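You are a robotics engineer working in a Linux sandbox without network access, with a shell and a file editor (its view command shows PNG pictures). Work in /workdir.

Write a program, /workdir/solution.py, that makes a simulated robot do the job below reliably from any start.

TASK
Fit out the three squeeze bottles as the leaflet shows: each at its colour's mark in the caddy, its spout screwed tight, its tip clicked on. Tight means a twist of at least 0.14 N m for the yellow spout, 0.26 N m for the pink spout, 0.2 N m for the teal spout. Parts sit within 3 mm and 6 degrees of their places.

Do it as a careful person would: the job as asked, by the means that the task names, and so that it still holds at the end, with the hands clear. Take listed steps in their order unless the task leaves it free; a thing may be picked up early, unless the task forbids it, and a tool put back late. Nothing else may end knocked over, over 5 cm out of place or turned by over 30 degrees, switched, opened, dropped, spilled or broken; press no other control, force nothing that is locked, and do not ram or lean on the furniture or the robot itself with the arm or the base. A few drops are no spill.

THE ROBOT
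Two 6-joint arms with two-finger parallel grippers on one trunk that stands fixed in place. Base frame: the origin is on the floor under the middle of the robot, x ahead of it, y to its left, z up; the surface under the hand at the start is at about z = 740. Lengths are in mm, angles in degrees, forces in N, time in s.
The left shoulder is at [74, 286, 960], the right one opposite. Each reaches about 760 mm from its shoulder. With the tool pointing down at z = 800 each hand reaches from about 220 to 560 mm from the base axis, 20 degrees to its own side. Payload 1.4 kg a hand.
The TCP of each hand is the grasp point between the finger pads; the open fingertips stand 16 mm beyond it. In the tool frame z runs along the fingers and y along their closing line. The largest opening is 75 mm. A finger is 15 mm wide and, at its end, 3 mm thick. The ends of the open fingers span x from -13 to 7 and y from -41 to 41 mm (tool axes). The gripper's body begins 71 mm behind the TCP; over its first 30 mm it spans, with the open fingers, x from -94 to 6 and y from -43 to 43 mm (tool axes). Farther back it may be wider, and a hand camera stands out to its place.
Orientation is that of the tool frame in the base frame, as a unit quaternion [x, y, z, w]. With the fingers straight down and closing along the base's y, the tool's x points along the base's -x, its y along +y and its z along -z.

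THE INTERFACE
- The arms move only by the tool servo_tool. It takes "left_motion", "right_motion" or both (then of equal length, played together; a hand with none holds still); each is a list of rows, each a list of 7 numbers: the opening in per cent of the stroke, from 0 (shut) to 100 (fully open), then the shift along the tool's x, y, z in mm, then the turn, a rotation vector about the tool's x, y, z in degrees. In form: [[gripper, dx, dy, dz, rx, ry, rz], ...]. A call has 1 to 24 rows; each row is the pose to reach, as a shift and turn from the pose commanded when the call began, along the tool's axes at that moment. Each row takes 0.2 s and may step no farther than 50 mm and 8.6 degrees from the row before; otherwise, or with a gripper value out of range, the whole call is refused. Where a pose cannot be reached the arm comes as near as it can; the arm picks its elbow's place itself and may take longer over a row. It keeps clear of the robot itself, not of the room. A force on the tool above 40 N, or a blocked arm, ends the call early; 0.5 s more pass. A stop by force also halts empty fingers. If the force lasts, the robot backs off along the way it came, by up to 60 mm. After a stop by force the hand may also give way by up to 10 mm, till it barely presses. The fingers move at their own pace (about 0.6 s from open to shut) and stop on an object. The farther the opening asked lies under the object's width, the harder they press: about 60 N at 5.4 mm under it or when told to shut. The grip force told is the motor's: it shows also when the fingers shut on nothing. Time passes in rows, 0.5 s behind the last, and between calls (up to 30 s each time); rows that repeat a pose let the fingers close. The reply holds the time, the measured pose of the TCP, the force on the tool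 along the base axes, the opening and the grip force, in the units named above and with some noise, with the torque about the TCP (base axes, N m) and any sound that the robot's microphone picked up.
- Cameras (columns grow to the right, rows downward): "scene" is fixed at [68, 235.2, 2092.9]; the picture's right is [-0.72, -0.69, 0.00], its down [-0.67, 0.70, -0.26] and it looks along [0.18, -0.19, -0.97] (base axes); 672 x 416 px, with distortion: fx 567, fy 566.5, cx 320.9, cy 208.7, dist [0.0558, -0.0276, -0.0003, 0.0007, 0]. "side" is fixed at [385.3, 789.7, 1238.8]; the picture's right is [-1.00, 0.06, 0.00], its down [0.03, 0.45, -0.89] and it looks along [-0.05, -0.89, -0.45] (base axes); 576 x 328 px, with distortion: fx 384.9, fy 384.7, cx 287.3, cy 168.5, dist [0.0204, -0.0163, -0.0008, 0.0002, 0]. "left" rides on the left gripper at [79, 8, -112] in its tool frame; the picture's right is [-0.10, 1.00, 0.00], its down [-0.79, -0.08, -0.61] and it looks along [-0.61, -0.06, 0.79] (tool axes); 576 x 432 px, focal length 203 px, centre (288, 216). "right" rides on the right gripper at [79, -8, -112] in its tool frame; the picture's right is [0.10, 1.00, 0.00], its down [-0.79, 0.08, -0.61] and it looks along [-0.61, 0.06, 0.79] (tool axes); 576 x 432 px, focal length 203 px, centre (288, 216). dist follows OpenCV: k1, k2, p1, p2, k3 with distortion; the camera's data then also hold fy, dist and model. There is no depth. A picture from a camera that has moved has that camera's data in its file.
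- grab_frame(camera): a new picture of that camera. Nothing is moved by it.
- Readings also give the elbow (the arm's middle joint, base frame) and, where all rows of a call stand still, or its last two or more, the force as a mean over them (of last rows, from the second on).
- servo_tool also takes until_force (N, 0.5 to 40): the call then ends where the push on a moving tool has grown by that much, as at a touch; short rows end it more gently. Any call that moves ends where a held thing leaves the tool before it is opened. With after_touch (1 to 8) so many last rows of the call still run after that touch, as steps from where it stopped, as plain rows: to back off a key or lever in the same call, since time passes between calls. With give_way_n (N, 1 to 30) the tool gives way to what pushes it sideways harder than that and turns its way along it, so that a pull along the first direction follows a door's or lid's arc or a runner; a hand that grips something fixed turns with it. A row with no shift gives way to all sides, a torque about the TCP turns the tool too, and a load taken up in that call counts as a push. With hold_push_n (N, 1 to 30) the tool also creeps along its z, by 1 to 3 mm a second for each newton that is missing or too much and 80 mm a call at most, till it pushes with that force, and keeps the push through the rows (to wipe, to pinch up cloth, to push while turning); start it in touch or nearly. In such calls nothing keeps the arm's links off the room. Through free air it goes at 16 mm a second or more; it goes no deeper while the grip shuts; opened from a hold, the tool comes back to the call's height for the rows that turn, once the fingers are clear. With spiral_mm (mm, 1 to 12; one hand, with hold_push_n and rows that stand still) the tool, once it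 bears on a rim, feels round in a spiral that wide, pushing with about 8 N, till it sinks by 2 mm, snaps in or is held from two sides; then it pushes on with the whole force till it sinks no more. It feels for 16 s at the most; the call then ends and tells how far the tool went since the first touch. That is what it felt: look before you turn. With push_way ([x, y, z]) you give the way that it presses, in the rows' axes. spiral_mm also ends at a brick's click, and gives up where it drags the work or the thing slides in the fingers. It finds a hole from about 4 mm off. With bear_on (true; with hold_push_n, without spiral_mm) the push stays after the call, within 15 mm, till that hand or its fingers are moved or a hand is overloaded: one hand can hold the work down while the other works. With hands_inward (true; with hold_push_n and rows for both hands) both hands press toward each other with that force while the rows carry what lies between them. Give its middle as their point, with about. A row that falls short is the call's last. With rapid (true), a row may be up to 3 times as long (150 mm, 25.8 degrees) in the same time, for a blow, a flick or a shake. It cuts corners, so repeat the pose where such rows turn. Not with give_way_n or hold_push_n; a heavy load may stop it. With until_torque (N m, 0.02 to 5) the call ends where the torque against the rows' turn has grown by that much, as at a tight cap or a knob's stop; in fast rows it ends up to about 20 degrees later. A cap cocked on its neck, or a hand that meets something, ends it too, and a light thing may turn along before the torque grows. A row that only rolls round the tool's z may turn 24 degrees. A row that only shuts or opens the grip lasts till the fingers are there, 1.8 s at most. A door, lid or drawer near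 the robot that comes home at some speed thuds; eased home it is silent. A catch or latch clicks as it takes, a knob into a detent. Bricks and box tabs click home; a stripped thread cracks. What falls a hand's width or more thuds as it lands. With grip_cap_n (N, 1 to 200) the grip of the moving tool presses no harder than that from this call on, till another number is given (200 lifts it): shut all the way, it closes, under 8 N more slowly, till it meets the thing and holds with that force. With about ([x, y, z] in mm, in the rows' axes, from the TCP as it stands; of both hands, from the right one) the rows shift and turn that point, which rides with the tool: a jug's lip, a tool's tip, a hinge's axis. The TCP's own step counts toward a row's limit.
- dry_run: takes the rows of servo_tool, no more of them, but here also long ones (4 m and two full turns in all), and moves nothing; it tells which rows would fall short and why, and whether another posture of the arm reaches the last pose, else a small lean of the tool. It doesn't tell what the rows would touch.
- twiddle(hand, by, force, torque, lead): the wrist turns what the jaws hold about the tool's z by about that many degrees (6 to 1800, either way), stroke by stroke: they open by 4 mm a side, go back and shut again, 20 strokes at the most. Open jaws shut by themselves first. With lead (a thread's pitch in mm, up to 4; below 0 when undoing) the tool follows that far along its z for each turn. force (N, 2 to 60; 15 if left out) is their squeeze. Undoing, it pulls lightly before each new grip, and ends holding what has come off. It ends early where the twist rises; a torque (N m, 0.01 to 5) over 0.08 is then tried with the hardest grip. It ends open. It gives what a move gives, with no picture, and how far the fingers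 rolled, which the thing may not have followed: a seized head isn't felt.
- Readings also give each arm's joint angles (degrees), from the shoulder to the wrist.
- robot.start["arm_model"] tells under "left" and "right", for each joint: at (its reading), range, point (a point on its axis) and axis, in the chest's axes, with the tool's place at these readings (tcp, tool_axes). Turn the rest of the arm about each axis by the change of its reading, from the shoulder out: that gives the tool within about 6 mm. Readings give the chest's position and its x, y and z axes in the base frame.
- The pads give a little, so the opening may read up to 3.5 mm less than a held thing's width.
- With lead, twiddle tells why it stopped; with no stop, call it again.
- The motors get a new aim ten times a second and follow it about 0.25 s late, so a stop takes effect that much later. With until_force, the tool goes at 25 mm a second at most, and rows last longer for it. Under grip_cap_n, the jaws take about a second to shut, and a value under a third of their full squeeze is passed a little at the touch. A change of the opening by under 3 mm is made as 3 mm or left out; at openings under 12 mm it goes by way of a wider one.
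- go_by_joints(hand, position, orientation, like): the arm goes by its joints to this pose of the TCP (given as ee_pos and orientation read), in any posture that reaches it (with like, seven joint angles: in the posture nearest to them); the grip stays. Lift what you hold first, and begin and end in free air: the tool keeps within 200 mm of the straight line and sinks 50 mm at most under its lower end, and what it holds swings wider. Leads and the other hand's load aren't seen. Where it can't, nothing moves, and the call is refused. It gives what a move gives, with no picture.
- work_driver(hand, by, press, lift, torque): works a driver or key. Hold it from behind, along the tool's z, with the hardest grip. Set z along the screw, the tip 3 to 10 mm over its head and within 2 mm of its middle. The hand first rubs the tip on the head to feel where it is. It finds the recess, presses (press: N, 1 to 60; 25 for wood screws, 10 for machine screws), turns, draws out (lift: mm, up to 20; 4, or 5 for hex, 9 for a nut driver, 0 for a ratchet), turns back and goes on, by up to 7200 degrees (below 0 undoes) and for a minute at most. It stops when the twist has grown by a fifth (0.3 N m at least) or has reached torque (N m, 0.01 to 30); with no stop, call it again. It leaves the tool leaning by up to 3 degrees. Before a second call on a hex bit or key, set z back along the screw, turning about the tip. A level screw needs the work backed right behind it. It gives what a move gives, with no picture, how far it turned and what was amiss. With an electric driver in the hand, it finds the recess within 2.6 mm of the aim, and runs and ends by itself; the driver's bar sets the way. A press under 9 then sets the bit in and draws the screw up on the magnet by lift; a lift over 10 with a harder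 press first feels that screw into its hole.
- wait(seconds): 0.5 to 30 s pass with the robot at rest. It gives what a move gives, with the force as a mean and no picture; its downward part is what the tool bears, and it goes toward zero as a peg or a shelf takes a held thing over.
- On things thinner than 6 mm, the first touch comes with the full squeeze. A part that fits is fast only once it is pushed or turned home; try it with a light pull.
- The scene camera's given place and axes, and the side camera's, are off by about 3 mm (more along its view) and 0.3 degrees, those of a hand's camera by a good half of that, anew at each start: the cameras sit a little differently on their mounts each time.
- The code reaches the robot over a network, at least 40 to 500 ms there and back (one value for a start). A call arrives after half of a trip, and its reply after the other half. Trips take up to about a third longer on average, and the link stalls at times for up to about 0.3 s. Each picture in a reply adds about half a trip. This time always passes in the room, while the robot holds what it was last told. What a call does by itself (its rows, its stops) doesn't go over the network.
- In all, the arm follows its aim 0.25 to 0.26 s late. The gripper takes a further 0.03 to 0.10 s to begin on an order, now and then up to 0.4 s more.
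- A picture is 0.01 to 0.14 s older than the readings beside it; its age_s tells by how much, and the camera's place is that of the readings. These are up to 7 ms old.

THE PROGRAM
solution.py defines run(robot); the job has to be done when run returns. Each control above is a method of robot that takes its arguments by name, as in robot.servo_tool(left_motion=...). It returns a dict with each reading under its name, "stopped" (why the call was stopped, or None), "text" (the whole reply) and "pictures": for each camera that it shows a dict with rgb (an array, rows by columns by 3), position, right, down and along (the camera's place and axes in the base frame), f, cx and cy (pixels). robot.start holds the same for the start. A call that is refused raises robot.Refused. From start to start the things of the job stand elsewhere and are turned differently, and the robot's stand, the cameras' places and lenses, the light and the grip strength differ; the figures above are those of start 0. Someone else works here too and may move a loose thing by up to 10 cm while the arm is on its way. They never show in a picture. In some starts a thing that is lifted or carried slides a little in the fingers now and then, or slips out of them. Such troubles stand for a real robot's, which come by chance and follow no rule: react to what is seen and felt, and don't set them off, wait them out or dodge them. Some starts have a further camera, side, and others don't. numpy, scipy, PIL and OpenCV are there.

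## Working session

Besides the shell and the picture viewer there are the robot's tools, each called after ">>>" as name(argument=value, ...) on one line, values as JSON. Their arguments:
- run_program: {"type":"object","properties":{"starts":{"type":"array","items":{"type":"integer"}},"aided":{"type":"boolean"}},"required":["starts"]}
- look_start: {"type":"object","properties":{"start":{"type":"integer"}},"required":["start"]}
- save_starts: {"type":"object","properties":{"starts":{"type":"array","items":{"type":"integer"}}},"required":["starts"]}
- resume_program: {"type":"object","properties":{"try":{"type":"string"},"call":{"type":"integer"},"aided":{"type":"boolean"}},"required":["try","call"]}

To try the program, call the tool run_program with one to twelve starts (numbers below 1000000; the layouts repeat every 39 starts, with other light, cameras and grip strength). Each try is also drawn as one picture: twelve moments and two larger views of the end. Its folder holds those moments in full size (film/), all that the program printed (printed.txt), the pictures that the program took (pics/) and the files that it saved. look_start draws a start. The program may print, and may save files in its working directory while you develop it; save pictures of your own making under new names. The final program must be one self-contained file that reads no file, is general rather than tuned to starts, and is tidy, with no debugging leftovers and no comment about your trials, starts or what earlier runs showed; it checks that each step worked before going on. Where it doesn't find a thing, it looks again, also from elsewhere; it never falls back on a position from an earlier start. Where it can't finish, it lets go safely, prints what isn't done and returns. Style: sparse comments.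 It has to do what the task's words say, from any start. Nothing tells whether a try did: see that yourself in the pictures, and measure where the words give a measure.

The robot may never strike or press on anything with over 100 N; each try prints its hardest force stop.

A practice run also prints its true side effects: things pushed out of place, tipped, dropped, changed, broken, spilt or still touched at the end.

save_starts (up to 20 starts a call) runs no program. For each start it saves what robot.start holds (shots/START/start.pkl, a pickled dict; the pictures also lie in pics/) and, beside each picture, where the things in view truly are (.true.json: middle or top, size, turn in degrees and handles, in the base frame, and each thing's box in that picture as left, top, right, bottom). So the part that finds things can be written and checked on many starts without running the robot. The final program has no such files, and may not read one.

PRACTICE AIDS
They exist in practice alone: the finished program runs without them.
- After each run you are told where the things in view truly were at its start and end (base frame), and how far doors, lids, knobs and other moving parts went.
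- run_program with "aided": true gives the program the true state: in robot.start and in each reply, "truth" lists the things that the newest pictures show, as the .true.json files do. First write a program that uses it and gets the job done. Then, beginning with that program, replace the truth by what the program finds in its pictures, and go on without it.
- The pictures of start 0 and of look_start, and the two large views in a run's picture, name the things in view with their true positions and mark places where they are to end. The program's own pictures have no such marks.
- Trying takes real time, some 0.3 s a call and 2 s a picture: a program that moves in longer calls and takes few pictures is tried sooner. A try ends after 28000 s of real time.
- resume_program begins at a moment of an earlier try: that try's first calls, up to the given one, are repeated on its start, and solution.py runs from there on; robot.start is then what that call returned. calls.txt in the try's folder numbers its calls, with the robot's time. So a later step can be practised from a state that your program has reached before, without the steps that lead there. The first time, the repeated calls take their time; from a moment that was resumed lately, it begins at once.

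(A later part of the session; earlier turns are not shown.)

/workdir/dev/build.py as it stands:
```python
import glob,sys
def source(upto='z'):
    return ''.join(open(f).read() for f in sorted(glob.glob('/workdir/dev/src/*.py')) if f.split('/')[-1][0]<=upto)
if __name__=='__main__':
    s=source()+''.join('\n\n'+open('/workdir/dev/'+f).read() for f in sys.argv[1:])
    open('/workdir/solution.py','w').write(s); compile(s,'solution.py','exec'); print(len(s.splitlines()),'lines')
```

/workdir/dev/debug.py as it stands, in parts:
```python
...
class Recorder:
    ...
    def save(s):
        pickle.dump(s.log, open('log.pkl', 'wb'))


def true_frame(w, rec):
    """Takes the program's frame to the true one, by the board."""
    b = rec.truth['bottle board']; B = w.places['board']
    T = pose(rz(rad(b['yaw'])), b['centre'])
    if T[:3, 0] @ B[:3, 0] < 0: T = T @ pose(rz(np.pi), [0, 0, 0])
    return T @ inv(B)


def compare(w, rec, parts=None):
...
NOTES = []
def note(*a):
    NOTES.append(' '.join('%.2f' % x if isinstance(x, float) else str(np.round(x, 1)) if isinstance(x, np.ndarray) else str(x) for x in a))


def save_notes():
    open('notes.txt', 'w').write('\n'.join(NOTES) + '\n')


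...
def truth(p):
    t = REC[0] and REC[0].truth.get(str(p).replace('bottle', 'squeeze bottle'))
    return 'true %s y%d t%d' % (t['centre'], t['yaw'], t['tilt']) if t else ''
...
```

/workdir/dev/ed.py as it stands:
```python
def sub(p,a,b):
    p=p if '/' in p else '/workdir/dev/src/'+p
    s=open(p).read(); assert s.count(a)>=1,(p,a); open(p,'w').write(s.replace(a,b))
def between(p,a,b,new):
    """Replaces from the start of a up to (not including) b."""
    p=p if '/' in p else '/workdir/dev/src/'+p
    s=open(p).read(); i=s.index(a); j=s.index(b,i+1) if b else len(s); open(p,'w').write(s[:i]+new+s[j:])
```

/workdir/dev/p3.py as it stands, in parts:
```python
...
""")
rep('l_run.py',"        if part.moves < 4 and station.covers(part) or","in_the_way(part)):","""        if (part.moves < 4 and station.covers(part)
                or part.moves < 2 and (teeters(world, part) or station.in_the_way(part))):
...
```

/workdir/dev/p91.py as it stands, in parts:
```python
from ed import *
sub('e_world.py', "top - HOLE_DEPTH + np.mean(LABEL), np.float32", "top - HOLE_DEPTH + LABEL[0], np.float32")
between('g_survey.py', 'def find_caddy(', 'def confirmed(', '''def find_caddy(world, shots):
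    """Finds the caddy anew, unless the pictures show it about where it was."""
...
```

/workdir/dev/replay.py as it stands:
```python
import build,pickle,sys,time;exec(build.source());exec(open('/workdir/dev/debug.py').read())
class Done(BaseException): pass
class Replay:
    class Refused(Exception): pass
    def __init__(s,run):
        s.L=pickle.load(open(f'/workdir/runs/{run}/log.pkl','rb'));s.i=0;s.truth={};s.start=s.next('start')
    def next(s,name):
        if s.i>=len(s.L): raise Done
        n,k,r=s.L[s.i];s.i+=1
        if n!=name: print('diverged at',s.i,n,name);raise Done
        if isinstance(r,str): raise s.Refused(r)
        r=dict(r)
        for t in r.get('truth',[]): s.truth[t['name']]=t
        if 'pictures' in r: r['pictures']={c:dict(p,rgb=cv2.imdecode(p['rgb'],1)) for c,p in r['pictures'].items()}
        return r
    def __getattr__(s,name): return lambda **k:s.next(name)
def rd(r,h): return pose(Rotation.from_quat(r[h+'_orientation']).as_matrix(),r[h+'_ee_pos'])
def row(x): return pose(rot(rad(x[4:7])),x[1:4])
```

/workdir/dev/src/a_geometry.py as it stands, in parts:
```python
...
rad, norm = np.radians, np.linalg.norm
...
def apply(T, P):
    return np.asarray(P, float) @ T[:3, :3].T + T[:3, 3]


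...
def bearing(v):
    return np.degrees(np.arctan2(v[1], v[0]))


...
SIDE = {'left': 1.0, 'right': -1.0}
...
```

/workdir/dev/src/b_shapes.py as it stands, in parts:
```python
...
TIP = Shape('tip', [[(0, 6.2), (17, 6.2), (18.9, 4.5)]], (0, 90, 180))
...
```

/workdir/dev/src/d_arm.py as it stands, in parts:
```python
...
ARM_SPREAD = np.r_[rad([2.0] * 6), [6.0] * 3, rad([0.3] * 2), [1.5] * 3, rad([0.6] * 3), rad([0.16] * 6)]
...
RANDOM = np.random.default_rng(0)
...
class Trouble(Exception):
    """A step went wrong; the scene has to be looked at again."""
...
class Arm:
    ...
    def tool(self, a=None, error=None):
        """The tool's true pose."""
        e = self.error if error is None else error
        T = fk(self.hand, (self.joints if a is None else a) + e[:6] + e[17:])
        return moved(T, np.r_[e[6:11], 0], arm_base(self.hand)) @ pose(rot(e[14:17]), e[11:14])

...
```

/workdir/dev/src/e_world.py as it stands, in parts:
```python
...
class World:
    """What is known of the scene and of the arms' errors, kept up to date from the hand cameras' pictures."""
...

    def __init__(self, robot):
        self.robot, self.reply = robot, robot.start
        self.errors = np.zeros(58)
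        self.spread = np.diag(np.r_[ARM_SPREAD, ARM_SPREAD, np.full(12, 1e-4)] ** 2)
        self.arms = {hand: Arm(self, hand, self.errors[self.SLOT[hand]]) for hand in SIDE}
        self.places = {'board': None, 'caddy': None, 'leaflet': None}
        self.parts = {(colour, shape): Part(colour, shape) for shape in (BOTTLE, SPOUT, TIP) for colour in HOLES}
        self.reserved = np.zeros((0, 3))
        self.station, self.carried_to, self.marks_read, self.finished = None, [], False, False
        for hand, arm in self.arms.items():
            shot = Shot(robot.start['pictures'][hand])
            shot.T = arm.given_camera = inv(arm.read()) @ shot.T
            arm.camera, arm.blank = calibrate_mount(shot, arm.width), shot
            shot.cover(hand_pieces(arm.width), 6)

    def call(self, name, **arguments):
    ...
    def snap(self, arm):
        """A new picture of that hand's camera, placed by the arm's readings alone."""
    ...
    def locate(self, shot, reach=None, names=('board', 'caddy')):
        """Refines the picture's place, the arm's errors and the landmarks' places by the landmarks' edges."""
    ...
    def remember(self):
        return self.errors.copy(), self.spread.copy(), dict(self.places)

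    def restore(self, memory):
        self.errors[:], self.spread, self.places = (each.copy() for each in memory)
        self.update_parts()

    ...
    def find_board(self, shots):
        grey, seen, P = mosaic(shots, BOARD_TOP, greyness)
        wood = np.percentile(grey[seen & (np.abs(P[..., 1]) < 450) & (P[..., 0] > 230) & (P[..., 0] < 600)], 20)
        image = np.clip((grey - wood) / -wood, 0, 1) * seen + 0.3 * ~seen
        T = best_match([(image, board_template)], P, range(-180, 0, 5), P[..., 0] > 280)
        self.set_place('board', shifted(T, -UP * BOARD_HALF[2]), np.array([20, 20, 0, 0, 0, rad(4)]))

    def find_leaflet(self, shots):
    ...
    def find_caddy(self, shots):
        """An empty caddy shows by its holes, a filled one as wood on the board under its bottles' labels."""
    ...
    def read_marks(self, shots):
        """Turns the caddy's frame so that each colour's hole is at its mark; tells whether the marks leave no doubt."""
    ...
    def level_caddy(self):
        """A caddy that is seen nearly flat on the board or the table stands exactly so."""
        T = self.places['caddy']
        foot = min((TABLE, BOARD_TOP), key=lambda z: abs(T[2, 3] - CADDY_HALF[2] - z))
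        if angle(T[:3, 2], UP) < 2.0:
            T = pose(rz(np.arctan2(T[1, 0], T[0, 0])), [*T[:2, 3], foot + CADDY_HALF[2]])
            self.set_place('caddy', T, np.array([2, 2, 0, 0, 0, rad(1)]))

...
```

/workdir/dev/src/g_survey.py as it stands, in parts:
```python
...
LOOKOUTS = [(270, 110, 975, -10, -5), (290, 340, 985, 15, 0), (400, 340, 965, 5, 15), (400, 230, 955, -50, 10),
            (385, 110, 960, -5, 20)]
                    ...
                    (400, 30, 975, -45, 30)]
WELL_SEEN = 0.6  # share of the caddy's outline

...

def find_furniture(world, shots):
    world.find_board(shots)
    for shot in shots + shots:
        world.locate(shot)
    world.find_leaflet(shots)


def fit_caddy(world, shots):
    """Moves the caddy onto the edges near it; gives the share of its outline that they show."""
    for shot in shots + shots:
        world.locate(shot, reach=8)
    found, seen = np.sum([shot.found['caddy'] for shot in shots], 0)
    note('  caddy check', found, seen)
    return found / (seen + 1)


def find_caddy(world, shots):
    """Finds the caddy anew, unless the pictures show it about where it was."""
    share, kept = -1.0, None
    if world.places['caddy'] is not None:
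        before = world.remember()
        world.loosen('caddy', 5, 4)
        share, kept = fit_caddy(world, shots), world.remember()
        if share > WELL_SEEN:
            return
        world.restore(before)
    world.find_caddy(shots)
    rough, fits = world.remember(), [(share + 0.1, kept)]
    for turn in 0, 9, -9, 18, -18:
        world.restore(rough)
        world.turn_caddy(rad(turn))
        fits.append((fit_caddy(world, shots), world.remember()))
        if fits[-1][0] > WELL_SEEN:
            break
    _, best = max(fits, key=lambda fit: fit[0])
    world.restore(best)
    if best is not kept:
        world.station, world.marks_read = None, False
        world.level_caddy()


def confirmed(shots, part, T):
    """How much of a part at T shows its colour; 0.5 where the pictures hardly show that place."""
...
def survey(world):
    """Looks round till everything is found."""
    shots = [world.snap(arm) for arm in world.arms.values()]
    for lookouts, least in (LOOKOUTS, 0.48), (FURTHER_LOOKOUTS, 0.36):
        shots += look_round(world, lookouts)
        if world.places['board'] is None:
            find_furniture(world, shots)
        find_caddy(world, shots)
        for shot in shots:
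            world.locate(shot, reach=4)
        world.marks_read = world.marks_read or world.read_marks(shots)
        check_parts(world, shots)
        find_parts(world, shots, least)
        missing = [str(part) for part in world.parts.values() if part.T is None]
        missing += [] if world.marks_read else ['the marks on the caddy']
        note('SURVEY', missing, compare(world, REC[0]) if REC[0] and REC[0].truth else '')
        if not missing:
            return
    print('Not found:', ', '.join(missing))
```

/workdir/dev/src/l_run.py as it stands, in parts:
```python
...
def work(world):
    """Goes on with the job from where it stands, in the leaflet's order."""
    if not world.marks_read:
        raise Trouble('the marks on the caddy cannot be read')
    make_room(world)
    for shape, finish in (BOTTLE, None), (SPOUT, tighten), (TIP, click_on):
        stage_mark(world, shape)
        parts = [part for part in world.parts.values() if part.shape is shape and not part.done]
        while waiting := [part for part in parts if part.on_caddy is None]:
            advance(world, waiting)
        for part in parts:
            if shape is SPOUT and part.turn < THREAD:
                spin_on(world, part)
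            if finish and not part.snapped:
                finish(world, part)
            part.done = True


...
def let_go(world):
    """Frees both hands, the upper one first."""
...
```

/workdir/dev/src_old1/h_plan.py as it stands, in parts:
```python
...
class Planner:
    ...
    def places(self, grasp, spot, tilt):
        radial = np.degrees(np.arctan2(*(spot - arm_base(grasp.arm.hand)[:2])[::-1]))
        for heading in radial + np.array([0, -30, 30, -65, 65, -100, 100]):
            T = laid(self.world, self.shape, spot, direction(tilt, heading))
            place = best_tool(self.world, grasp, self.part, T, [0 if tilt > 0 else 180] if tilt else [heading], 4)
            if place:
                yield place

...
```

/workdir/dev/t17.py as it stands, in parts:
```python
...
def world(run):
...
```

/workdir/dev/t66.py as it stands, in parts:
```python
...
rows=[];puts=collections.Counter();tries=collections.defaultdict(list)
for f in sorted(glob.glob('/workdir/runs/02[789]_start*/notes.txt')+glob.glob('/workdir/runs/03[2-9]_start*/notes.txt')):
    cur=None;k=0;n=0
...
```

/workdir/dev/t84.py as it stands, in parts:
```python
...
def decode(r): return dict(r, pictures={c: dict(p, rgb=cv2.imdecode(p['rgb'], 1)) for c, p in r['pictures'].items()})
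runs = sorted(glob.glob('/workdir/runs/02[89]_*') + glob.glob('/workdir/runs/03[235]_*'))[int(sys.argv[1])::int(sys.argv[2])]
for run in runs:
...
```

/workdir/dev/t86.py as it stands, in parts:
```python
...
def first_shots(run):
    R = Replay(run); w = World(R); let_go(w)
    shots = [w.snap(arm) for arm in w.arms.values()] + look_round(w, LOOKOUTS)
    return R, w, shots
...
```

View /workdir/v1.png

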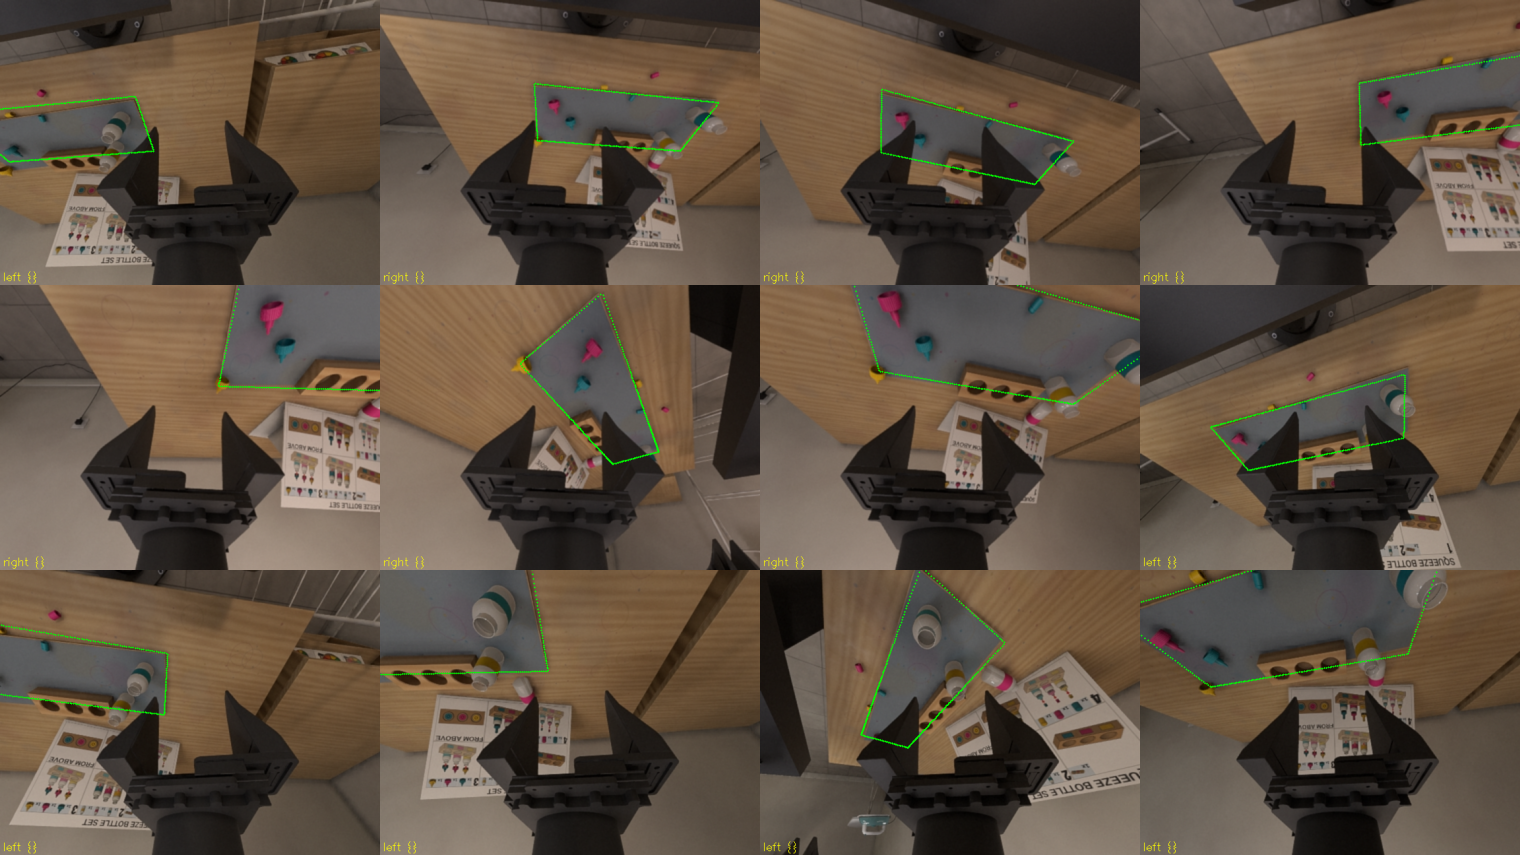

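View /workdir/v2.png

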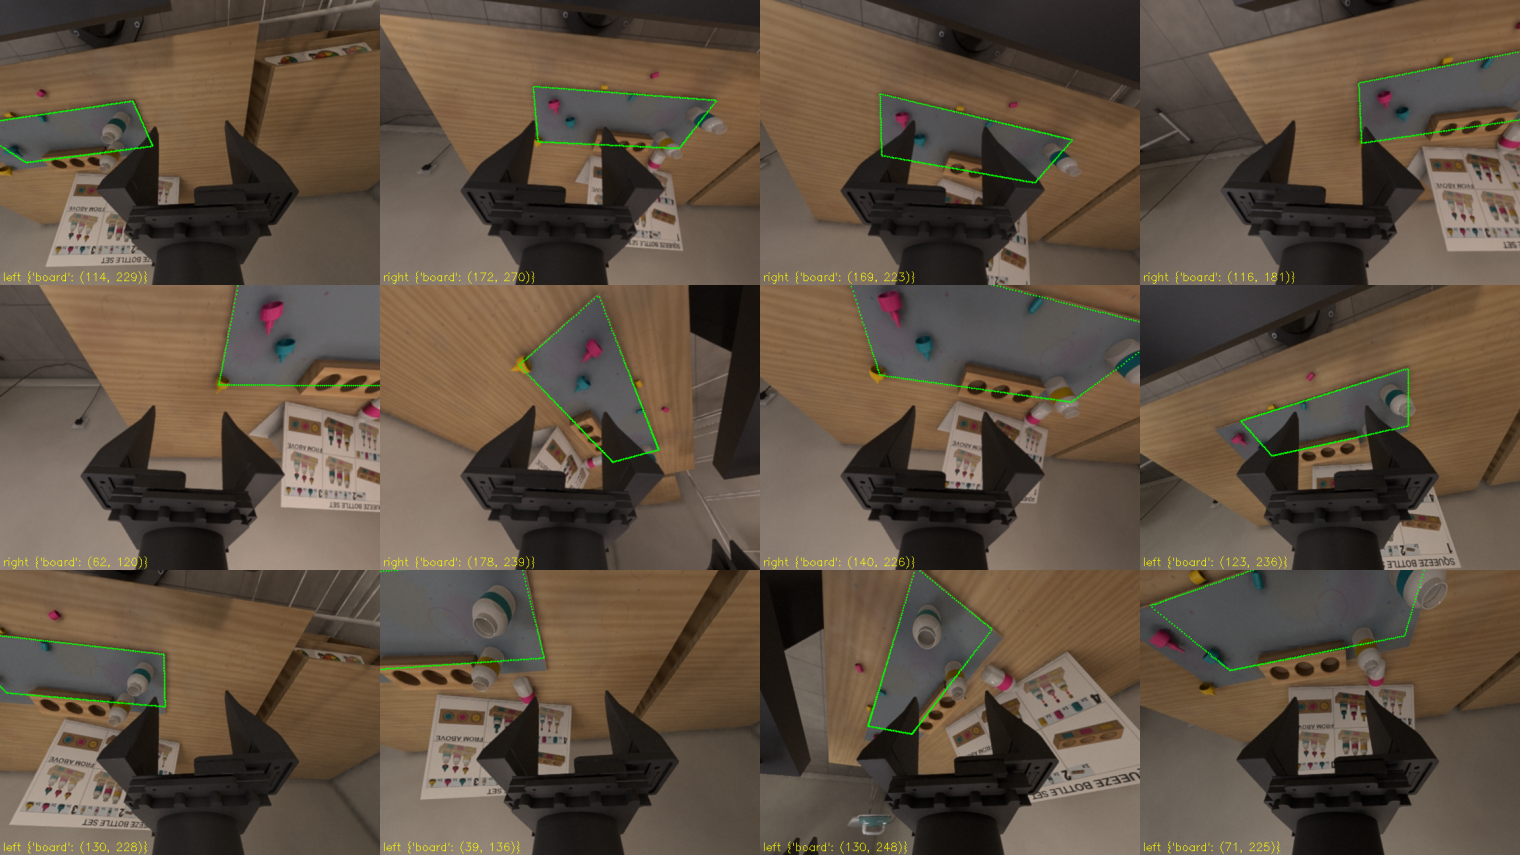

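```bash
cd /workdir/dev; cat > t87.py <<'EOF'
"""order of pictures in the first calibration: t87.py part nparts"""
import glob
from t86 import *
runs = ['/workdir/runs/048_start1013'] + sorted(glob.glob('/workdir/runs/02[89]_*') + glob.glob('/workdir/runs/03[235]_*'))
for run in runs[int(sys.argv[1])::int(sys.argv[2])]:
    try: R, w, shots = first_shots(run.split('/')[-1])
    except BaseException as e: print(run, 'no', repr(e)); continue
    w.find_board(shots); rough = w.remember(); rng = np.random.default_rng(1); out = []; t0 = time.time()
    for k in range(6):
        w.restore(rough)
        order = shots if k == 0 else [shots[i] for i in rng.permutation(len(shots))]
        for s in order + order: w.locate(s)
        f = [sum(s.found['board'][0] for s in shots if s.arm.hand == h) for h in SIDE]
        chi = [np.sum((w.arms[h].error / ARM_SPREAD)[:17] ** 2) for h in SIDE]
        out.append('%d/%d(%d,%d)' % (*f, *chi))
    print(run[-13:], ' '.join(out), '%.0fs' % (time.time() - t0), flush=True)
EOF
(OMP_NUM_THREADS=1 timeout 400 python t87.py 0 2 > /tmp/a.txt 2>&1 &  OMP_NUM_THREADS=1 timeout 400 python t87.py 1 2 > /tmp/b.txt 2>&1; wait); cat /tmp/a.txt /tmp/b.txt
```

```text
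048_start1013 607/837(70,10) 498/790(88,14) 574/828(33,8) 776/826(17,7) 776/836(16,7) 607/832(62,9) 2s
ns/028_start1 883/893(8,8) 883/888(7,8) 883/886(8,8) 879/873(8,8) 882/882(8,7) 883/891(8,8) 2s
s/028_start11 824/870(11,12) 811/858(11,13) 816/871(14,13) 821/848(12,12) 813/871(12,12) 816/866(11,12) 2s
s/028_start24 752/763(4,12) 720/769(7,12) 754/765(5,12) 752/765(4,12) 751/764(4,11) 747/772(4,12) 2s
ns/028_start4 623/758(7,13) 614/533(7,69) 621/765(8,13) 613/143(10,26) 615/128(10,25) 383/510(40,69) 2s
ns/028_start6 819/830(18,7) 816/821(17,6) 807/831(18,8) 793/830(17,8) 800/827(17,8) 814/766(17,13) 2s
ns/028_start9 939/914(9,6) 941/917(9,10) 943/907(10,6) 944/905(9,7) 941/905(10,6) 937/912(10,9) 2s
s/029_start55 948/866(11,5) 946/859(11,5) 949/867(11,5) 941/862(11,5) 951/863(12,5) 951/870(11,5) 2s
s/029_start57 774/998(4,6) 775/999(5,6) 781/1007(4,6) 780/999(4,6) 778/998(4,6) 747/1014(10,7) 2s
s/029_start59 864/862(7,9) 846/848(13,13) 872/853(7,8) 868/844(8,9) 861/843(7,9) 852/855(12,11) 2s
s/029_start62 908/943(9,10) 902/923(9,10) 912/941(10,10) 914/925(9,10) 909/916(10,9) 907/933(10,10) 2s
s/029_start66 910/873(8,10) 910/876(8,10) 903/882(7,10) 903/875(8,9) 892/868(7,9) 903/871(8,10) 2s
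s/029_start68 775/905(6,6) 774/896(7,6) 774/912(6,6) 770/913(7,6) 776/914(6,6) 772/905(7,6) 2s
/032_start109 857/833(13,10) 854/823(12,10) 859/825(13,10) 861/823(12,10) 853/831(12,10) 854/832(13,10) 2s
/032_start111 951/952(10,8) 937/950(9,8) 954/954(10,8) 942/959(10,9) 937/959(9,8) 954/951(11,8) 2s
/032_start113 858/912(8,8) 870/877(9,14) 850/910(39,8) 694/910(43,7) 740/908(31,7) 861/883(8,16) 2s
/032_start115 769/880(9,9) 783/878(9,8) 768/886(8,9) 683/234(29,118) 704/231(29,96) 779/877(10,8) 2s
s/032_start80 1013/878(15,6) 1003/879(14,6) 1021/882(16,6) 989/886(15,9) 998/889(15,9) 1001/877(14,6) 2s
s/032_start85 811/813(11,6) 810/804(11,6) 800/814(11,6) 802/805(11,6) 804/811(11,6) 800/804(10,6) 2s
/033_start119 970/874(11,5) 958/882(11,5) 970/876(11,6) 973/886(14,8) 972/884(13,8) 970/881(11,5) 2s
/033_start128 891/898(10,13) 893/892(10,13) 665/900(34,14) 862/573(26,71) 856/508(51,66) 894/900(10,13) 2s
/033_start130 775/806(15,10) 777/809(15,10) 774/805(14,10) 774/808(14,10) 775/807(14,10) 773/805(15,10) 2s
/033_start138 781/892(7,7) 778/882(7,7) 780/887(8,7) 769/888(6,8) 778/887(7,8) 777/883(7,7) 2s
/033_start141 727/818(5,13) 724/804(5,13) 737/820(5,13) 738/805(5,13) 732/802(5,12) 736/814(5,13) 2s
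/033_start147 736/886(8,9) 747/882(10,9) 742/884(8,9) 742/890(8,9) 737/883(7,9) 734/885(11,9) 2s
035_start1011 817/1014(5,14) 824/1020(5,14) 824/1003(5,14) 822/1017(4,15) 823/1017(4,15) 833/1020(5,15) 2s
ns/028_start0 832/903(12,8) 815/905(11,9) 833/910(12,8) 834/904(12,9) 830/905(12,8) 820/906(11,9) 2s
s/028_start10 719/872(9,6) 720/875(9,7) 701/871(10,6) 720/873(10,6) 715/869(10,6) 723/879(9,6) 2s
s/028_start15 709/781(7,7) 707/779(7,7) 714/783(7,7) 709/784(6,6) 709/780(6,6) 707/780(6,6) 2s
s/028_start34 674/854(7,2) 677/857(6,2) 668/855(6,2) 522/864(61,5) 474/858(38,3) 668/854(7,2) 2s
ns/028_start5 880/857(9,5) 890/860(10,5) 879/865(10,5) 890/857(11,5) 893/855(11,5) 882/857(10,5) 2s
ns/028_start8 895/865(9,8) 894/870(9,8) 900/865(9,8) 901/876(9,9) 897/869(9,9) 896/870(9,9) 2s
s/029_start53 912/886(10,7) 914/891(9,7) 918/888(10,7) 904/871(9,11) 910/873(9,11) 905/888(9,7) 2s
s/029_start56 872/888(7,10) 873/888(7,10) 880/882(7,11) 869/888(7,11) 879/889(7,10) 876/888(7,10) 2s
s/029_start58 813/893(7,5) 818/894(7,5) 818/891(7,5) 816/895(7,5) 810/895(6,5) 817/889(7,5) 2s
s/029_start61 828/838(6,7) 837/840(5,7) 730/831(67,7) 639/642(32,26) 644/650(33,36) 835/844(5,7) 2s
s/029_start65 838/982(11,6) 843/982(11,6) 846/987(11,7) 838/991(11,7) 840/993(11,9) 841/991(12,7) 2s
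s/029_start67 715/888(5,5) 722/734(6,41) 718/882(6,5) 715/881(6,5) 722/886(6,5) 717/740(6,52) 2s
/032_start108 760/940(7,10) 762/944(9,11) 764/933(6,10) 763/933(6,10) 755/940(6,10) 757/930(9,11) 2s
/032_start110 766/869(12,5) 661/891(39,4) 773/886(12,5) 605/699(62,34) 605/714(61,32) 721/882(88,4) 2s
/032_start112 649/905(5,3) 653/902(5,3) 652/900(5,3) 627/905(11,3) 637/914(11,3) 645/897(5,3) 2s
/032_start114 850/1003(4,10) 841/1012(4,10) 843/1006(4,10) 838/1004(4,11) 842/1008(4,11) 848/1005(5,11) 2s
/032_start116 833/843(13,5) 835/847(13,6) 660/844(65,8) 674/805(62,14) 666/800(62,15) 835/843(14,6) 2s
s/032_start81 998/918(7,7) 990/920(6,7) 997/923(7,8) 985/915(5,7) 988/920(6,8) 996/919(7,7) 2s
/033_start108 750/943(7,10) 755/942(8,10) 747/939(7,10) 760/936(6,10) 761/948(6,10) 746/935(8,11) 2s
/033_start124 796/821(9,5) 796/823(9,5) 795/822(9,6) 790/825(8,5) 787/821(9,5) 801/820(9,5) 2s
/033_start129 802/981(7,5) 791/974(9,6) 797/982(6,5) 800/982(6,8) 789/985(6,7) 788/980(9,6) 2s
/033_start132 727/801(6,7) 720/802(5,8) 721/796(6,7) 716/794(6,8) 717/805(6,7) 718/793(5,7) 2s
/033_start140 847/970(12,10) 843/994(12,10) 846/972(12,10) 838/992(12,10) 842/997(12,11) 847/987(12,10) 2s
/033_start145 712/916(6,7) 712/777(6,24) 715/915(6,7) 716/920(6,7) 714/910(6,6) 714/875(6,17) 2s
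035_start1010 875/938(9,7) 791/893(26,21) 808/942(28,7) 732/944(28,7) 716/941(37,7) 881/918(7,19) 2s
035_start1012 793/777(7,8) 791/778(7,8) 787/775(7,8) 789/779(6,8) 783/776(7,6) 781/784(7,8) 2s
```

```bash
cd /workdir/dev; rm -rf src_old9; cp -r src src_old9; cat > p92.py <<'EOF'
from ed import *
between('g_survey.py', 'def find_furniture(', 'def fit_caddy(', '''def find_furniture(world, shots, orders=12):
    """Finds the board and the arms' errors afresh; a false edge early on misleads, so several orders are tried."""
    world.errors[:], world.spread = 0.0, world.FIRST_SPREAD.copy()
    for shot in shots:
        shot.T = shot.arm.tool(shot.joints) @ shot.arm.camera
    world.find_board(shots)
    rough, order, fits = world.remember(), list(shots), []
    for _ in range(orders):
        world.restore(rough)
        for shot in order + order:
            world.locate(shot, names=('board',))
        strain = sum(np.sum((arm.error / ARM_SPREAD) ** 2) for arm in world.arms.values())
        fits.append((sum(shot.found['board'][0] for shot in shots) - 3 * strain, world.remember()))
        RANDOM.shuffle(order)
    note('  orders', [int(fit[0]) for fit in fits])
    world.restore(max(fits, key=lambda fit: fit[0])[1])
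    for shot in shots:
        world.locate(shot, reach=4, names=('board',))
    world.find_leaflet(shots)


''')
sub('g_survey.py', '''    """Finds the caddy anew, unless the pictures show it about where it was."""''',
    '''    """Finds the caddy anew, unless it is about where it was; tells whether the pictures bear it out."""''')
sub('g_survey.py', '''        if share > WELL_SEEN:
            return
''', '''        if share > WELL_SEEN:
            return True
''')
sub('g_survey.py', '''    _, best = max(fits, key=lambda fit: fit[0])
''', '''    share, best = max(fits, key=lambda fit: fit[0])
''')
sub('g_survey.py', '''        world.level_caddy()

''', '''        world.level_caddy()
    return share > BARELY_SEEN

''')
sub('g_survey.py', "WELL_SEEN = 0.6  # share of the caddy's outline", "WELL_SEEN, BARELY_SEEN = 0.6, 0.4  # shares of the caddy's outline")
sub('g_survey.py', '''        if world.places['board'] is None:
            find_furniture(world, shots)
        find_caddy(world, shots)
''', '''        if not world.located:
            find_furniture(world, shots)
        world.located = find_caddy(world, shots)
''')
sub('g_survey.py', "world.marks_read = world.marks_read or world.read_marks(shots)", "world.marks_read = world.located and (world.marks_read or world.read_marks(shots))")
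sub('g_survey.py', "['the marks on the caddy']", "['the caddy with its marks']")
sub('l_run.py', "raise Trouble('the marks on the caddy cannot be read')", "raise Trouble('the caddy with its marks cannot be made out')")
sub('e_world.py', '''        self.errors = np.zeros(58)
        self.spread = np.diag(np.r_[ARM_SPREAD, ARM_SPREAD, np.full(12, 1e-4)] ** 2)
''', '''        self.errors, self.spread = np.zeros(58), self.FIRST_SPREAD.copy()
''')
sub('e_world.py', '''
    def __init__(self, robot):
        self.robot, self.reply''', '''    FIRST_SPREAD = np.diag(np.r_[ARM_SPREAD, ARM_SPREAD, np.full(12, 1e-4)] ** 2)

    def __init__(self, robot):
        self.robot, self.reply''')
sub('e_world.py', '''        self.station, self.carried_to, self.marks_read, self.finished = None, [], False, False
''', '''        self.station, self.carried_to = None, []
        self.located = self.marks_read = self.finished = False
''')
EOF
python p92.py; sed -n 1,125p src/g_survey.py; grep -n "def compare" -A22 debug.py; grep -n "def dump" -A14 debug.py
```

```text
# ---------------------------------------------------------------- looking round

# The left hand's lookouts as x, y, z, heading and lean; the right hand's are their mirror images.
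LOOKOUTS = [(270, 110, 975, -10, -5), (290, 340, 985, 15, 0), (400, 340, 965, 5, 15), (400, 230, 955, -50, 10),
            (385, 110, 960, -5, 20)]
FURTHER_LOOKOUTS = [(320, 200, 950, -90, 0), (330, 380, 950, 70, 0), (440, 160, 960, 30, 20), (250, 260, 940, 0, -10),
                    (400, 30, 975, -45, 30)]
WELL_SEEN, BARELY_SEEN = 0.6, 0.4  # shares of the caddy's outline


def look_round(world, lookouts):
    shots = []
    for arm in sorted(world.arms.values(), key=lambda arm: abs(arm.tool()[1, 3])):
        side = SIDE[arm.hand]
        if arm.engaged:
            continue
        world.other(arm).park()
        for x, y, z, heading, lean in lookouts:
            a = arm.solve(pose(attitude(heading * side, lean), [x, y * side, z]))
            if leeway(a) > 1 and world.gap(arm, a) > 20 and arm.travel(a):
                shots.append(world.snap(arm))
    return shots


def find_furniture(world, shots, orders=12):
    """Finds the board and the arms' errors afresh; a false edge early on misleads, so several orders are tried."""
    world.errors[:], world.spread = 0.0, world.FIRST_SPREAD.copy()
    for shot in shots:
        shot.T = shot.arm.tool(shot.joints) @ shot.arm.camera
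    world.find_board(shots)
    rough, order, fits = world.remember(), list(shots), []
    for _ in range(orders):
        world.restore(rough)
        for shot in order + order:
            world.locate(shot, names=('board',))
        strain = sum(np.sum((arm.error / ARM_SPREAD) ** 2) for arm in world.arms.values())
        fits.append((sum(shot.found['board'][0] for shot in shots) - 3 * strain, world.remember()))
        RANDOM.shuffle(order)
    note('  orders', [int(fit[0]) for fit in fits])
    world.restore(max(fits, key=lambda fit: fit[0])[1])
    for shot in shots:
        world.locate(shot, reach=4, names=('board',))
    world.find_leaflet(shots)


def fit_caddy(world, shots):
    """Moves the caddy onto the edges near it; gives the share of its outline that they show."""
    for shot in shots + shots:
        world.locate(shot, reach=8)
    found, seen = np.sum([shot.found['caddy'] for shot in shots], 0)
    note('  caddy check', found, seen)
    return found / (seen + 1)


def find_caddy(world, shots):
    """Finds the caddy anew, unless it is about where it was; tells whether the pictures bear it out."""
    share, kept = -1.0, None
    if world.places['caddy'] is not None:
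        before = world.remember()
        world.loosen('caddy', 5, 4)
        share, kept = fit_caddy(world, shots), world.remember()
        if share > WELL_SEEN:
            return True
        world.restore(before)
    world.find_caddy(shots)
    rough, fits = world.remember(), [(share + 0.1, kept)]
    for turn in 0, 9, -9, 18, -18:
        world.restore(rough)
        world.turn_caddy(rad(turn))
        fits.append((fit_caddy(world, shots), world.remember()))
        if fits[-1][0] > WELL_SEEN:
            break
    share, best = max(fits, key=lambda fit: fit[0])
    world.restore(best)
    if best is not kept:
        world.station, world.marks_read = None, False
        world.level_caddy()
    return share > BARELY_SEEN


def confirmed(shots, part, T):
    """How much of a part at T shows its colour; 0.5 where the pictures hardly show that place."""
    _, probed, coloured = np.sum([showing(shot, part, T) for shot in shots], 0)
    return (coloured + 3) / (probed + 6)


def check_parts(world, shots):
    """Forgets the parts that are not where they were, and notes those that have come into their places."""
    for part in world.parts.values():
        if part.T is not None and part.on_caddy is None:
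            part.T, _ = fit_part(part, part.T, shots, world.resting(part, part.T, 3, world.rest_tilt(part, part.T)),
                                 (3, 2, 1.5))
        if part.T is not None: note('  check', part, confirmed(shots, part, part.T))
        baseless = part.on_caddy is not None and not supported(world, part)
        if part.T is not None and (baseless or confirmed(shots, part, part.T) < 0.35):
            part.forget()
        if part.T is None and supported(world, part):
            T = max(seat_of(world, part), home_of(world, part), key=lambda T: confirmed(shots, part, T))
            note('  check seat', part, confirmed(shots, part, T))
            if confirmed(shots, part, T) > 0.65:
                world.fix(part, T)
        for shot in shots:
            world.note_solids(shot)


def survey(world):
    """Looks round till everything is found."""
    shots = [world.snap(arm) for arm in world.arms.values()]
    for lookouts, least in (LOOKOUTS, 0.48), (FURTHER_LOOKOUTS, 0.36):
        shots += look_round(world, lookouts)
        if not world.located:
            find_furniture(world, shots)
        world.located = find_caddy(world, shots)
        for shot in shots:
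            world.locate(shot, reach=4)
        world.marks_read = world.located and (world.marks_read or world.read_marks(shots))
        check_parts(world, shots)
        find_parts(world, shots, least)
        missing = [str(part) for part in world.parts.values() if part.T is None]
        missing += [] if world.marks_read else ['the caddy with its marks']
        note('SURVEY', missing, compare(world, REC[0]) if REC[0] and REC[0].truth else '')
        if not missing:
            return
42:def compare(w, rec, parts=None):
43-    G = true_frame(w, rec); out = []
44-    for p in parts or w.parts.values():
45-        t = rec.truth.get(str(p).replace('bottle', 'squeeze bottle'))
46-        if p.T is None or t is None: out.append(f'{p}: {"NOT FOUND" if p.T is None else "no truth"}'); continue
47-        out.append('%s: %.2f %s t%d/%d' % (p, getattr(p, 'score', 0), (apply(G, p.middle) - t['centre']).round(1), round(p.tilt), t['tilt']))
48-    if not parts:
49-        t = rec.truth['bottle caddy']; C = G @ w.places['caddy']
50-        out.append('caddy %s yaw %.1f t%.0f/%d' % ((C[:3, 3] - t['centre']).round(1), (np.degrees(np.arctan2(C[1, 0], C[0, 0])) - t['yaw'] + 180) % 360 - 180, angle(C[:3, 2], UP), t['tilt']))
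51-    return ' | '.join(out)
52-
53-
54-NOTES = []
55-
56-
57-def note(*a):
58-    NOTES.append(' '.join('%.2f' % x if isinstance(x, float) else str(np.round(x, 1)) if isinstance(x, np.ndarray) else str(x) for x in a))
59-
60-
61-def save_notes():
62-    open('notes.txt', 'w').write('\n'.join(NOTES) + '\n')
63-
64-
83:def dump(w, tag):
84-    reply, w.reply = w.reply, None
85-    with open(tag + '.pkl', 'wb') as f: Keep(f).dump((w, REC[0].truth, REC[0].base + len(REC[0].log) - 1))
86-    w.reply = reply; note('DUMP', tag, 'call', REC[0].base + len(REC[0].log) - 1, 't', reply['time_s']); save_notes()
87-def load(rec, path):
88-    u = type('U', (pickle.Unpickler,), {'persistent_load': lambda s, n: rec if n == 'robot' else globals()[n]})
89-    w, t, rec.base = u(open('/workdir/runs/' + path + '.pkl', 'rb')).load(); w.reply = rec.start; rec.truth = {**t, **rec.truth}
90-    for h, a in w.arms.items(): a.error = w.errors[w.SLOT[h]]
91-    rec.world = w
92-    return w
93-def sounds(r): return {k[-22:]: v for k, v in r.items() if v and 'allow' not in k and not k.startswith(('left_', 'right_', 'chest', 'time', 'text', 'truth', 'pictures', '_'))}
94-def force(arm): r = arm.world.reply; return np.array(r.get(arm.hand + '_mean force', r[arm.hand + '_wrist_force']))
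95-def stage_mark(w, shape):
96-    if REC[0] and not any(p.on_caddy is not None for p in w.parts.values() if p.shape is shape): dump(w, shape.name)
97-def trouble_mark(t):
```

```bash
cd /workdir/dev; cat > t88.py <<'EOF'
"""first survey of logged runs against the truth: t88.py part nparts"""
import glob, re
from replay import *
runs = ['/workdir/runs/048_start1013'] + sorted(glob.glob('/workdir/runs/02[89]_*') + glob.glob('/workdir/runs/03[235]_*'))
for run in runs[int(sys.argv[1])::int(sys.argv[2])]:
    NOTES.clear(); t0 = time.time()
    R = Replay(run.split('/')[-1]); w = World(R); let_go(w)
    if len(sys.argv) > 3:
        ff = find_furniture; n = [1]
        def find_furniture(w, s): ff(w, s, n.pop() if n else 12)
    try: survey(w)
    except Done: print('  wanted more')
    G = true_frame(w, R); errs = []; wrong = []
    for p in w.parts.values():
        t = R.truth.get(str(p).replace('bottle', 'squeeze bottle'))
        if p.T is None: wrong.append('no ' + str(p))
        elif t: errs.append(norm(apply(G, p.middle) - t['centre']))
    old = [l for l in open(run + '/notes.txt') if l.startswith('SURVEY')][0]
    olderr = [norm([float(v) for v in m.split()]) for m in re.findall(r': [\d.]+ \[([^\]]*)\]', old)]
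    C = G @ w.places['caddy']; t = R.truth['bottle caddy']
    print(run[-13:], R.i, 'max %.1f mean %.2f (old %.1f %.2f)' % (max(errs), np.mean(errs), max(olderr), np.mean(olderr)), wrong, w.marks_read,
          'caddy %.1f %.1f' % (norm(C[:3, 3] - t['centre']), (bearing(C[:3, 0]) - t['yaw'] + 180) % 360 - 180), ['%.2f' % (int(n.split()[-2]) / int(n.split()[-1])) for n in NOTES if 'caddy check' in n], '%.0fs' % (time.time() - t0), flush=True)
    if len(sys.argv) > 3: print([n for n in NOTES if 'orders' in n])
EOF
OMP_NUM_THREADS=1 timeout 100 python t88.py 0 100 fallback; (OMP_NUM_THREADS=1 timeout 470 python t88.py 0 2 > /tmp/a.txt 2>&1 &  OMP_NUM_THREADS=1 timeout 470 python t88.py 1 2 > /tmp/b.txt 2>&1; wait); cat /tmp/a.txt /tmp/b.txt
```

```text
048_start1013 25 max 1.5 mean 0.93 (old 1.5 0.88) [] True caddy 0.7 -0.3 ['0.76'] 9s
['  orders [1198, 1181, 1216, 1528, 1534, 1499, 919, 1527, 1529, 1527, 1192, 1524]']
048_start1013 25 max 1.5 mean 0.93 (old 1.5 0.88) [] True caddy 0.7 -0.3 ['0.76'] 10s
ns/028_start1 25 max 1.9 mean 1.06 (old 1.9 0.97) [] True caddy 0.8 -0.0 ['0.69'] 11s
s/028_start11 49 max 2.7 mean 1.10 (old 2.7 1.09) [] True caddy 1.1 -0.1 ['0.61', '0.67'] 15s
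s/028_start24 25 max 1.6 mean 0.90 (old 1.6 0.85) [] True caddy 0.9 -0.4 ['0.81'] 11s
ns/028_start4 25 max 1.7 mean 1.12 (old 1.6 1.17) [] True caddy 1.3 0.6 ['0.78'] 11s
ns/028_start6 25 max 3.0 mean 1.69 (old 3.0 1.86) [] True caddy 1.4 0.2 ['0.75'] 12s
ns/028_start9 25 max 3.0 mean 1.99 (old 3.1 1.86) [] True caddy 1.0 -0.1 ['0.72'] 13s
s/029_start55 25 max 1.6 mean 1.16 (old 1.7 1.21) [] True caddy 0.6 0.1 ['0.84'] 13s
s/029_start57 25 max 1.6 mean 1.08 (old 1.6 0.96) [] True caddy 0.9 -0.1 ['0.75'] 12s
s/029_start59 25 max 1.7 mean 0.85 (old 1.7 0.86) [] True caddy 0.9 -0.0 ['0.72'] 12s
s/029_start62 25 max 2.4 mean 1.09 (old 3.0 1.17) [] True caddy 1.1 -0.1 ['0.70'] 12s
s/029_start66 25 max 2.1 mean 1.27 (old 2.4 1.35) [] True caddy 1.2 -0.0 ['0.82'] 14s
s/029_start68 25 max 2.4 mean 1.38 (old 2.3 1.40) [] True caddy 0.7 -1.0 ['0.75'] 12s
/032_start109 25 max 1.1 mean 0.75 (old 1.2 0.66) [] True caddy 0.5 0.4 ['0.80'] 12s
/032_start111 25 max 4.0 mean 1.97 (old 4.0 2.05) [] True caddy 1.5 0.7 ['0.76'] 12s
/032_start113 25 max 1.0 mean 0.65 (old 2.2 0.80) [] True caddy 1.0 -0.0 ['0.71'] 14s
/032_start115 25 max 2.7 mean 1.18 (old 3.0 1.15) [] True caddy 0.8 0.6 ['0.80'] 11s
s/032_start80 25 max 1.3 mean 0.70 (old 1.5 0.78) [] True caddy 0.9 -0.1 ['0.71'] 12s
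s/032_start85 25 max 2.0 mean 1.25 (old 2.0 1.30) [] True caddy 0.5 0.0 ['0.79'] 11s
/033_start119 25 max 2.0 mean 0.85 (old 2.1 0.86) [] True caddy 1.2 -0.1 ['0.64'] 11s
/033_start128 26 max 2.5 mean 1.05 (old 2.7 1.34) [] True caddy 1.1 -0.0 ['0.78'] 11s
/033_start130 25 max 2.9 mean 1.48 (old 3.0 1.42) [] True caddy 1.0 0.1 ['0.76'] 10s
/033_start138 25 max 2.0 mean 1.14 (old 2.0 1.13) [] True caddy 1.0 -0.3 ['0.73'] 12s
/033_start141 25 max 1.7 mean 0.90 (old 1.7 0.92) [] True caddy 1.0 -0.3 ['0.78'] 12s
/033_start147 25 max 2.0 mean 1.18 (old 1.3 0.84) [] True caddy 1.0 -0.1 ['0.70'] 12s
035_start1011 25 max 1.9 mean 1.04 (old 1.9 0.93) [] True caddy 1.2 0.1 ['0.76'] 11s
ns/028_start0 25 max 1.6 mean 1.07 (old 1.6 1.11) [] True caddy 1.0 -0.0 ['0.80'] 10s
s/028_start10 25 max 1.4 mean 0.93 (old 1.4 0.87) [] True caddy 1.0 0.3 ['0.73'] 11s
s/028_start15 25 max 1.8 mean 1.04 (old 1.6 1.04) [] True caddy 0.7 -0.3 ['0.77'] 11s
s/028_start34 25 max 2.3 mean 1.35 (old 2.3 1.39) [] True caddy 1.4 0.4 ['0.76'] 11s
ns/028_start5 25 max 1.4 mean 0.94 (old 1.4 1.01) [] True caddy 1.0 0.4 ['0.70'] 12s
ns/028_start8 25 max 1.4 mean 0.84 (old 1.3 0.82) [] True caddy 0.8 -0.2 ['0.68'] 10s
s/029_start53 25 max 2.5 mean 1.34 (old 2.3 1.33) [] True caddy 1.4 -0.1 ['0.74'] 16s
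s/029_start56 25 max 3.1 mean 1.76 (old 2.8 1.75) [] True caddy 1.1 -0.0 ['0.83'] 11s
s/029_start58 25 max 1.4 mean 1.02 (old 1.4 0.82) [] True caddy 1.0 -0.0 ['0.68'] 10s
s/029_start61 25 max 3.2 mean 1.84 (old 3.3 1.84) [] True caddy 1.3 -0.0 ['0.75'] 11s
s/029_start65 25 max 1.9 mean 1.31 (old 1.9 1.23) [] True caddy 1.6 -0.3 ['0.74'] 12s
s/029_start67 26 max 1.3 mean 0.89 (old 1.4 0.85) [] True caddy 1.0 -0.0 ['0.79'] 12s
/032_start108 25 max 1.4 mean 0.94 (old 1.7 1.09) [] True caddy 1.0 -0.1 ['0.70'] 11s
/032_start110 25 max 3.0 mean 1.88 (old 3.1 1.84) [] True caddy 1.4 0.0 ['0.81'] 11s
/032_start112 25 max 2.4 mean 1.40 (old 2.3 1.28) [] True caddy 1.4 0.5 ['0.79'] 11s
/032_start114 25 max 1.7 mean 0.87 (old 1.6 0.93) [] True caddy 1.2 0.1 ['0.74'] 12s
/032_start116 25 max 1.3 mean 0.72 (old 1.2 0.74) [] True caddy 0.7 -0.4 ['0.83'] 15s
s/032_start81 25 max 1.4 mean 0.71 (old 1.5 0.73) [] True caddy 0.9 0.3 ['0.78'] 11s
/033_start108 25 max 1.4 mean 0.84 (old 1.9 1.00) [] True caddy 1.0 -0.1 ['0.70'] 13s
/033_start124 25 max 2.0 mean 1.05 (old 2.0 1.04) [] True caddy 0.6 0.0 ['0.78'] 11s
/033_start129 25 max 1.5 mean 0.91 (old 1.5 0.94) [] True caddy 1.0 -0.1 ['0.69'] 11s
/033_start132 25 max 1.4 mean 0.91 (old 1.4 0.79) [] True caddy 0.9 -0.2 ['0.76'] 12s
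/033_start140 25 max 2.3 mean 1.00 (old 1.9 0.94) [] True caddy 0.9 -0.0 ['0.75'] 12s
/033_start145 25 max 1.5 mean 0.95 (old 1.5 0.97) [] True caddy 1.1 -0.0 ['0.81'] 11s
035_start1010 25 max 1.6 mean 0.75 (old 1.1 0.67) [] True caddy 0.8 -0.0 ['0.80'] 11s
035_start1012 25 max 2.6 mean 1.22 (old 2.6 1.29) [] True caddy 1.0 0.4 ['0.60'] 11s
```

```bash
cd /workdir/dev; sed -i 's/        def find_furniture(w, s): ff(w, s, n.pop() if n else 12)/        import replay; replay.find_furniture = lambda w, s: ff(w, s, n.pop() if n else 12)/' t88.py; OMP_NUM_THREADS=1 timeout 200 python t88.py 0 100 fallback
cat > e9.py <<'EOF'
def run(robot):
    rec = Recorder(robot)
    try:
        w = World(rec); survey(w)
        G = true_frame(w, rec); errs = []; wrong = []
        for p in w.parts.values():
            t = rec.truth.get(str(p).replace('bottle', 'squeeze bottle'))
            if p.T is None: wrong.append('no ' + str(p))
            elif t:
                errs.append(norm(apply(G, p.middle) - t['centre']))
                if errs[-1] > 4 or abs(p.tilt - t['tilt']) > 8 and not (p.shape is TIP and abs(180 - p.tilt - t['tilt']) < 8): wrong.append('%s %.1f t%d/%d' % (p, errs[-1], p.tilt, t['tilt']))
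        C = G @ w.places['caddy']; t = rec.truth['bottle caddy']
        print('max %.1f' % max(errs), wrong, w.marks_read, 'caddy %.1f %.1f' % (norm(C[:3, 3] - t['centre']), (bearing(C[:3, 0]) - t['yaw'] + 180) % 360 - 180),
              ['%.2f' % (int(n.split()[-2]) / int(n.split()[-1])) for n in NOTES if 'caddy check' in n], [n for n in NOTES if 'orders' in n])
    except Exception: print(traceback.format_exc()[-700:])
    finally: rec.save(); save_notes()
EOF
python build.py debug.py e9.py; grep -n "class Recorder" -A28 debug.py
```

```text
diverged at 49 servo_tool grab_frame
  wanted more
048_start1013 49 max 1.7 mean 1.04 (old 1.5 0.88) ['no yellow bottle', 'no teal bottle'] False caddy 3.1 179.6 ['0.10', '0.12', '0.30', '0.10', '0.10'] 9s
['  orders [1198]']
2976 lines
5:class Recorder:
6-    def __init__(s, robot):
7-        s.robot, s.start, s.Refused, s.log, s.truth = robot, robot.start, robot.Refused, [], {}
8-        s.base = 0; s.world = None; REC[0] = s; s.keep('start', {}, robot.start)
9-
10-    def keep(s, name, k, r):
11-        for t in r.get('truth', []):
12-            s.truth[t['name']] = t
13-        r = dict(r)
14-        if 'pictures' in r:
15-            r['pictures'] = {c: dict(p, rgb=cv2.imencode('.png', p['rgb'])[1]) for c, p in r['pictures'].items() if c in SIDE}
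16-        if s.world and s.log and not isinstance(s.log[-1][2], str): s.log[-1][2]['_state'] = state(s.world)
17-        s.log.append((name, k, r))
18-
19-    def __getattr__(s, name):
20-        def call(**k):
21-            try:
22-                r = getattr(s.robot, name)(**k)
23-            except s.Refused as e:
24-                s.log.append((name, k, str(e)))
25-                raise
26-            s.keep(name, k, r)
27-            return r
28-        return call
29-
30-    def save(s):
31-        pickle.dump(s.log, open('log.pkl', 'wb'))
32-
33-
```

```bash
cd /workdir/dev; cat > t89.py <<'EOF'
import replay
from replay import *
R = Replay('048_start1013'); w = World(R); let_go(w)
ff, n = find_furniture, [1]
replay.find_furniture = lambda w, s: ff(w, s, n.pop() if n else 12)
lr = look_round
def logged(world, lookouts):
    if lookouts is LOOKOUTS: return lr(world, lookouts)
    shots = []
    while R.i < 47:
        name, k, _ = R.L[R.i]
        if name == 'grab_frame': shots.append(world.snap(world.arms[k['camera']]))
        else: world.call(name)
    return shots
replay.look_round = logged
survey(w)
print(compare(w, R).replace(' | ', '\n'), w.marks_read, w.located); print([n for n in NOTES if 'orders' in n or 'caddy check' in n])
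EOF
OMP_NUM_THREADS=1 timeout 200 python t89.py
```

```text
pink bottle: 0.68 [ 1.   0.6 -0. ] t90/90
yellow bottle: 0.71 [-0.6  0.3  0.4] t0/0
teal bottle: 0.71 [-1.   0.2  0.3] t0/0
pink spout: 0.77 [ 8.5 -9.4 -0.6] t90/90
yellow spout: 0.73 [ 10.2 -17.5  -0.9] t90/90
teal spout: 0.72 [ 11.8 -13.3  -0.7] t90/90
pink tip: 0.71 [-1.5  0.5 -0.2] t90/90
yellow tip: 0.64 [-0.5 -0.6 -0.2] t90/90
teal tip: 0.69 [-0.7 -0.3  0.1] t90/90
caddy [-0.5 -0.  -0.5] yaw -0.4 t0/0 True True
['  orders [1198]', '  caddy check 249 2560', '  caddy check 303 2542', '  caddy check 775 2549', '  caddy check 253 2538', '  caddy check 248 2493', '  orders [2266, 2242, 2278, 2274, 2266, 2266, 2268, 2275, 2247, 2268, 2282, 2254]', '  caddy check 2064 3588', '  caddy check 2621 3602']
```

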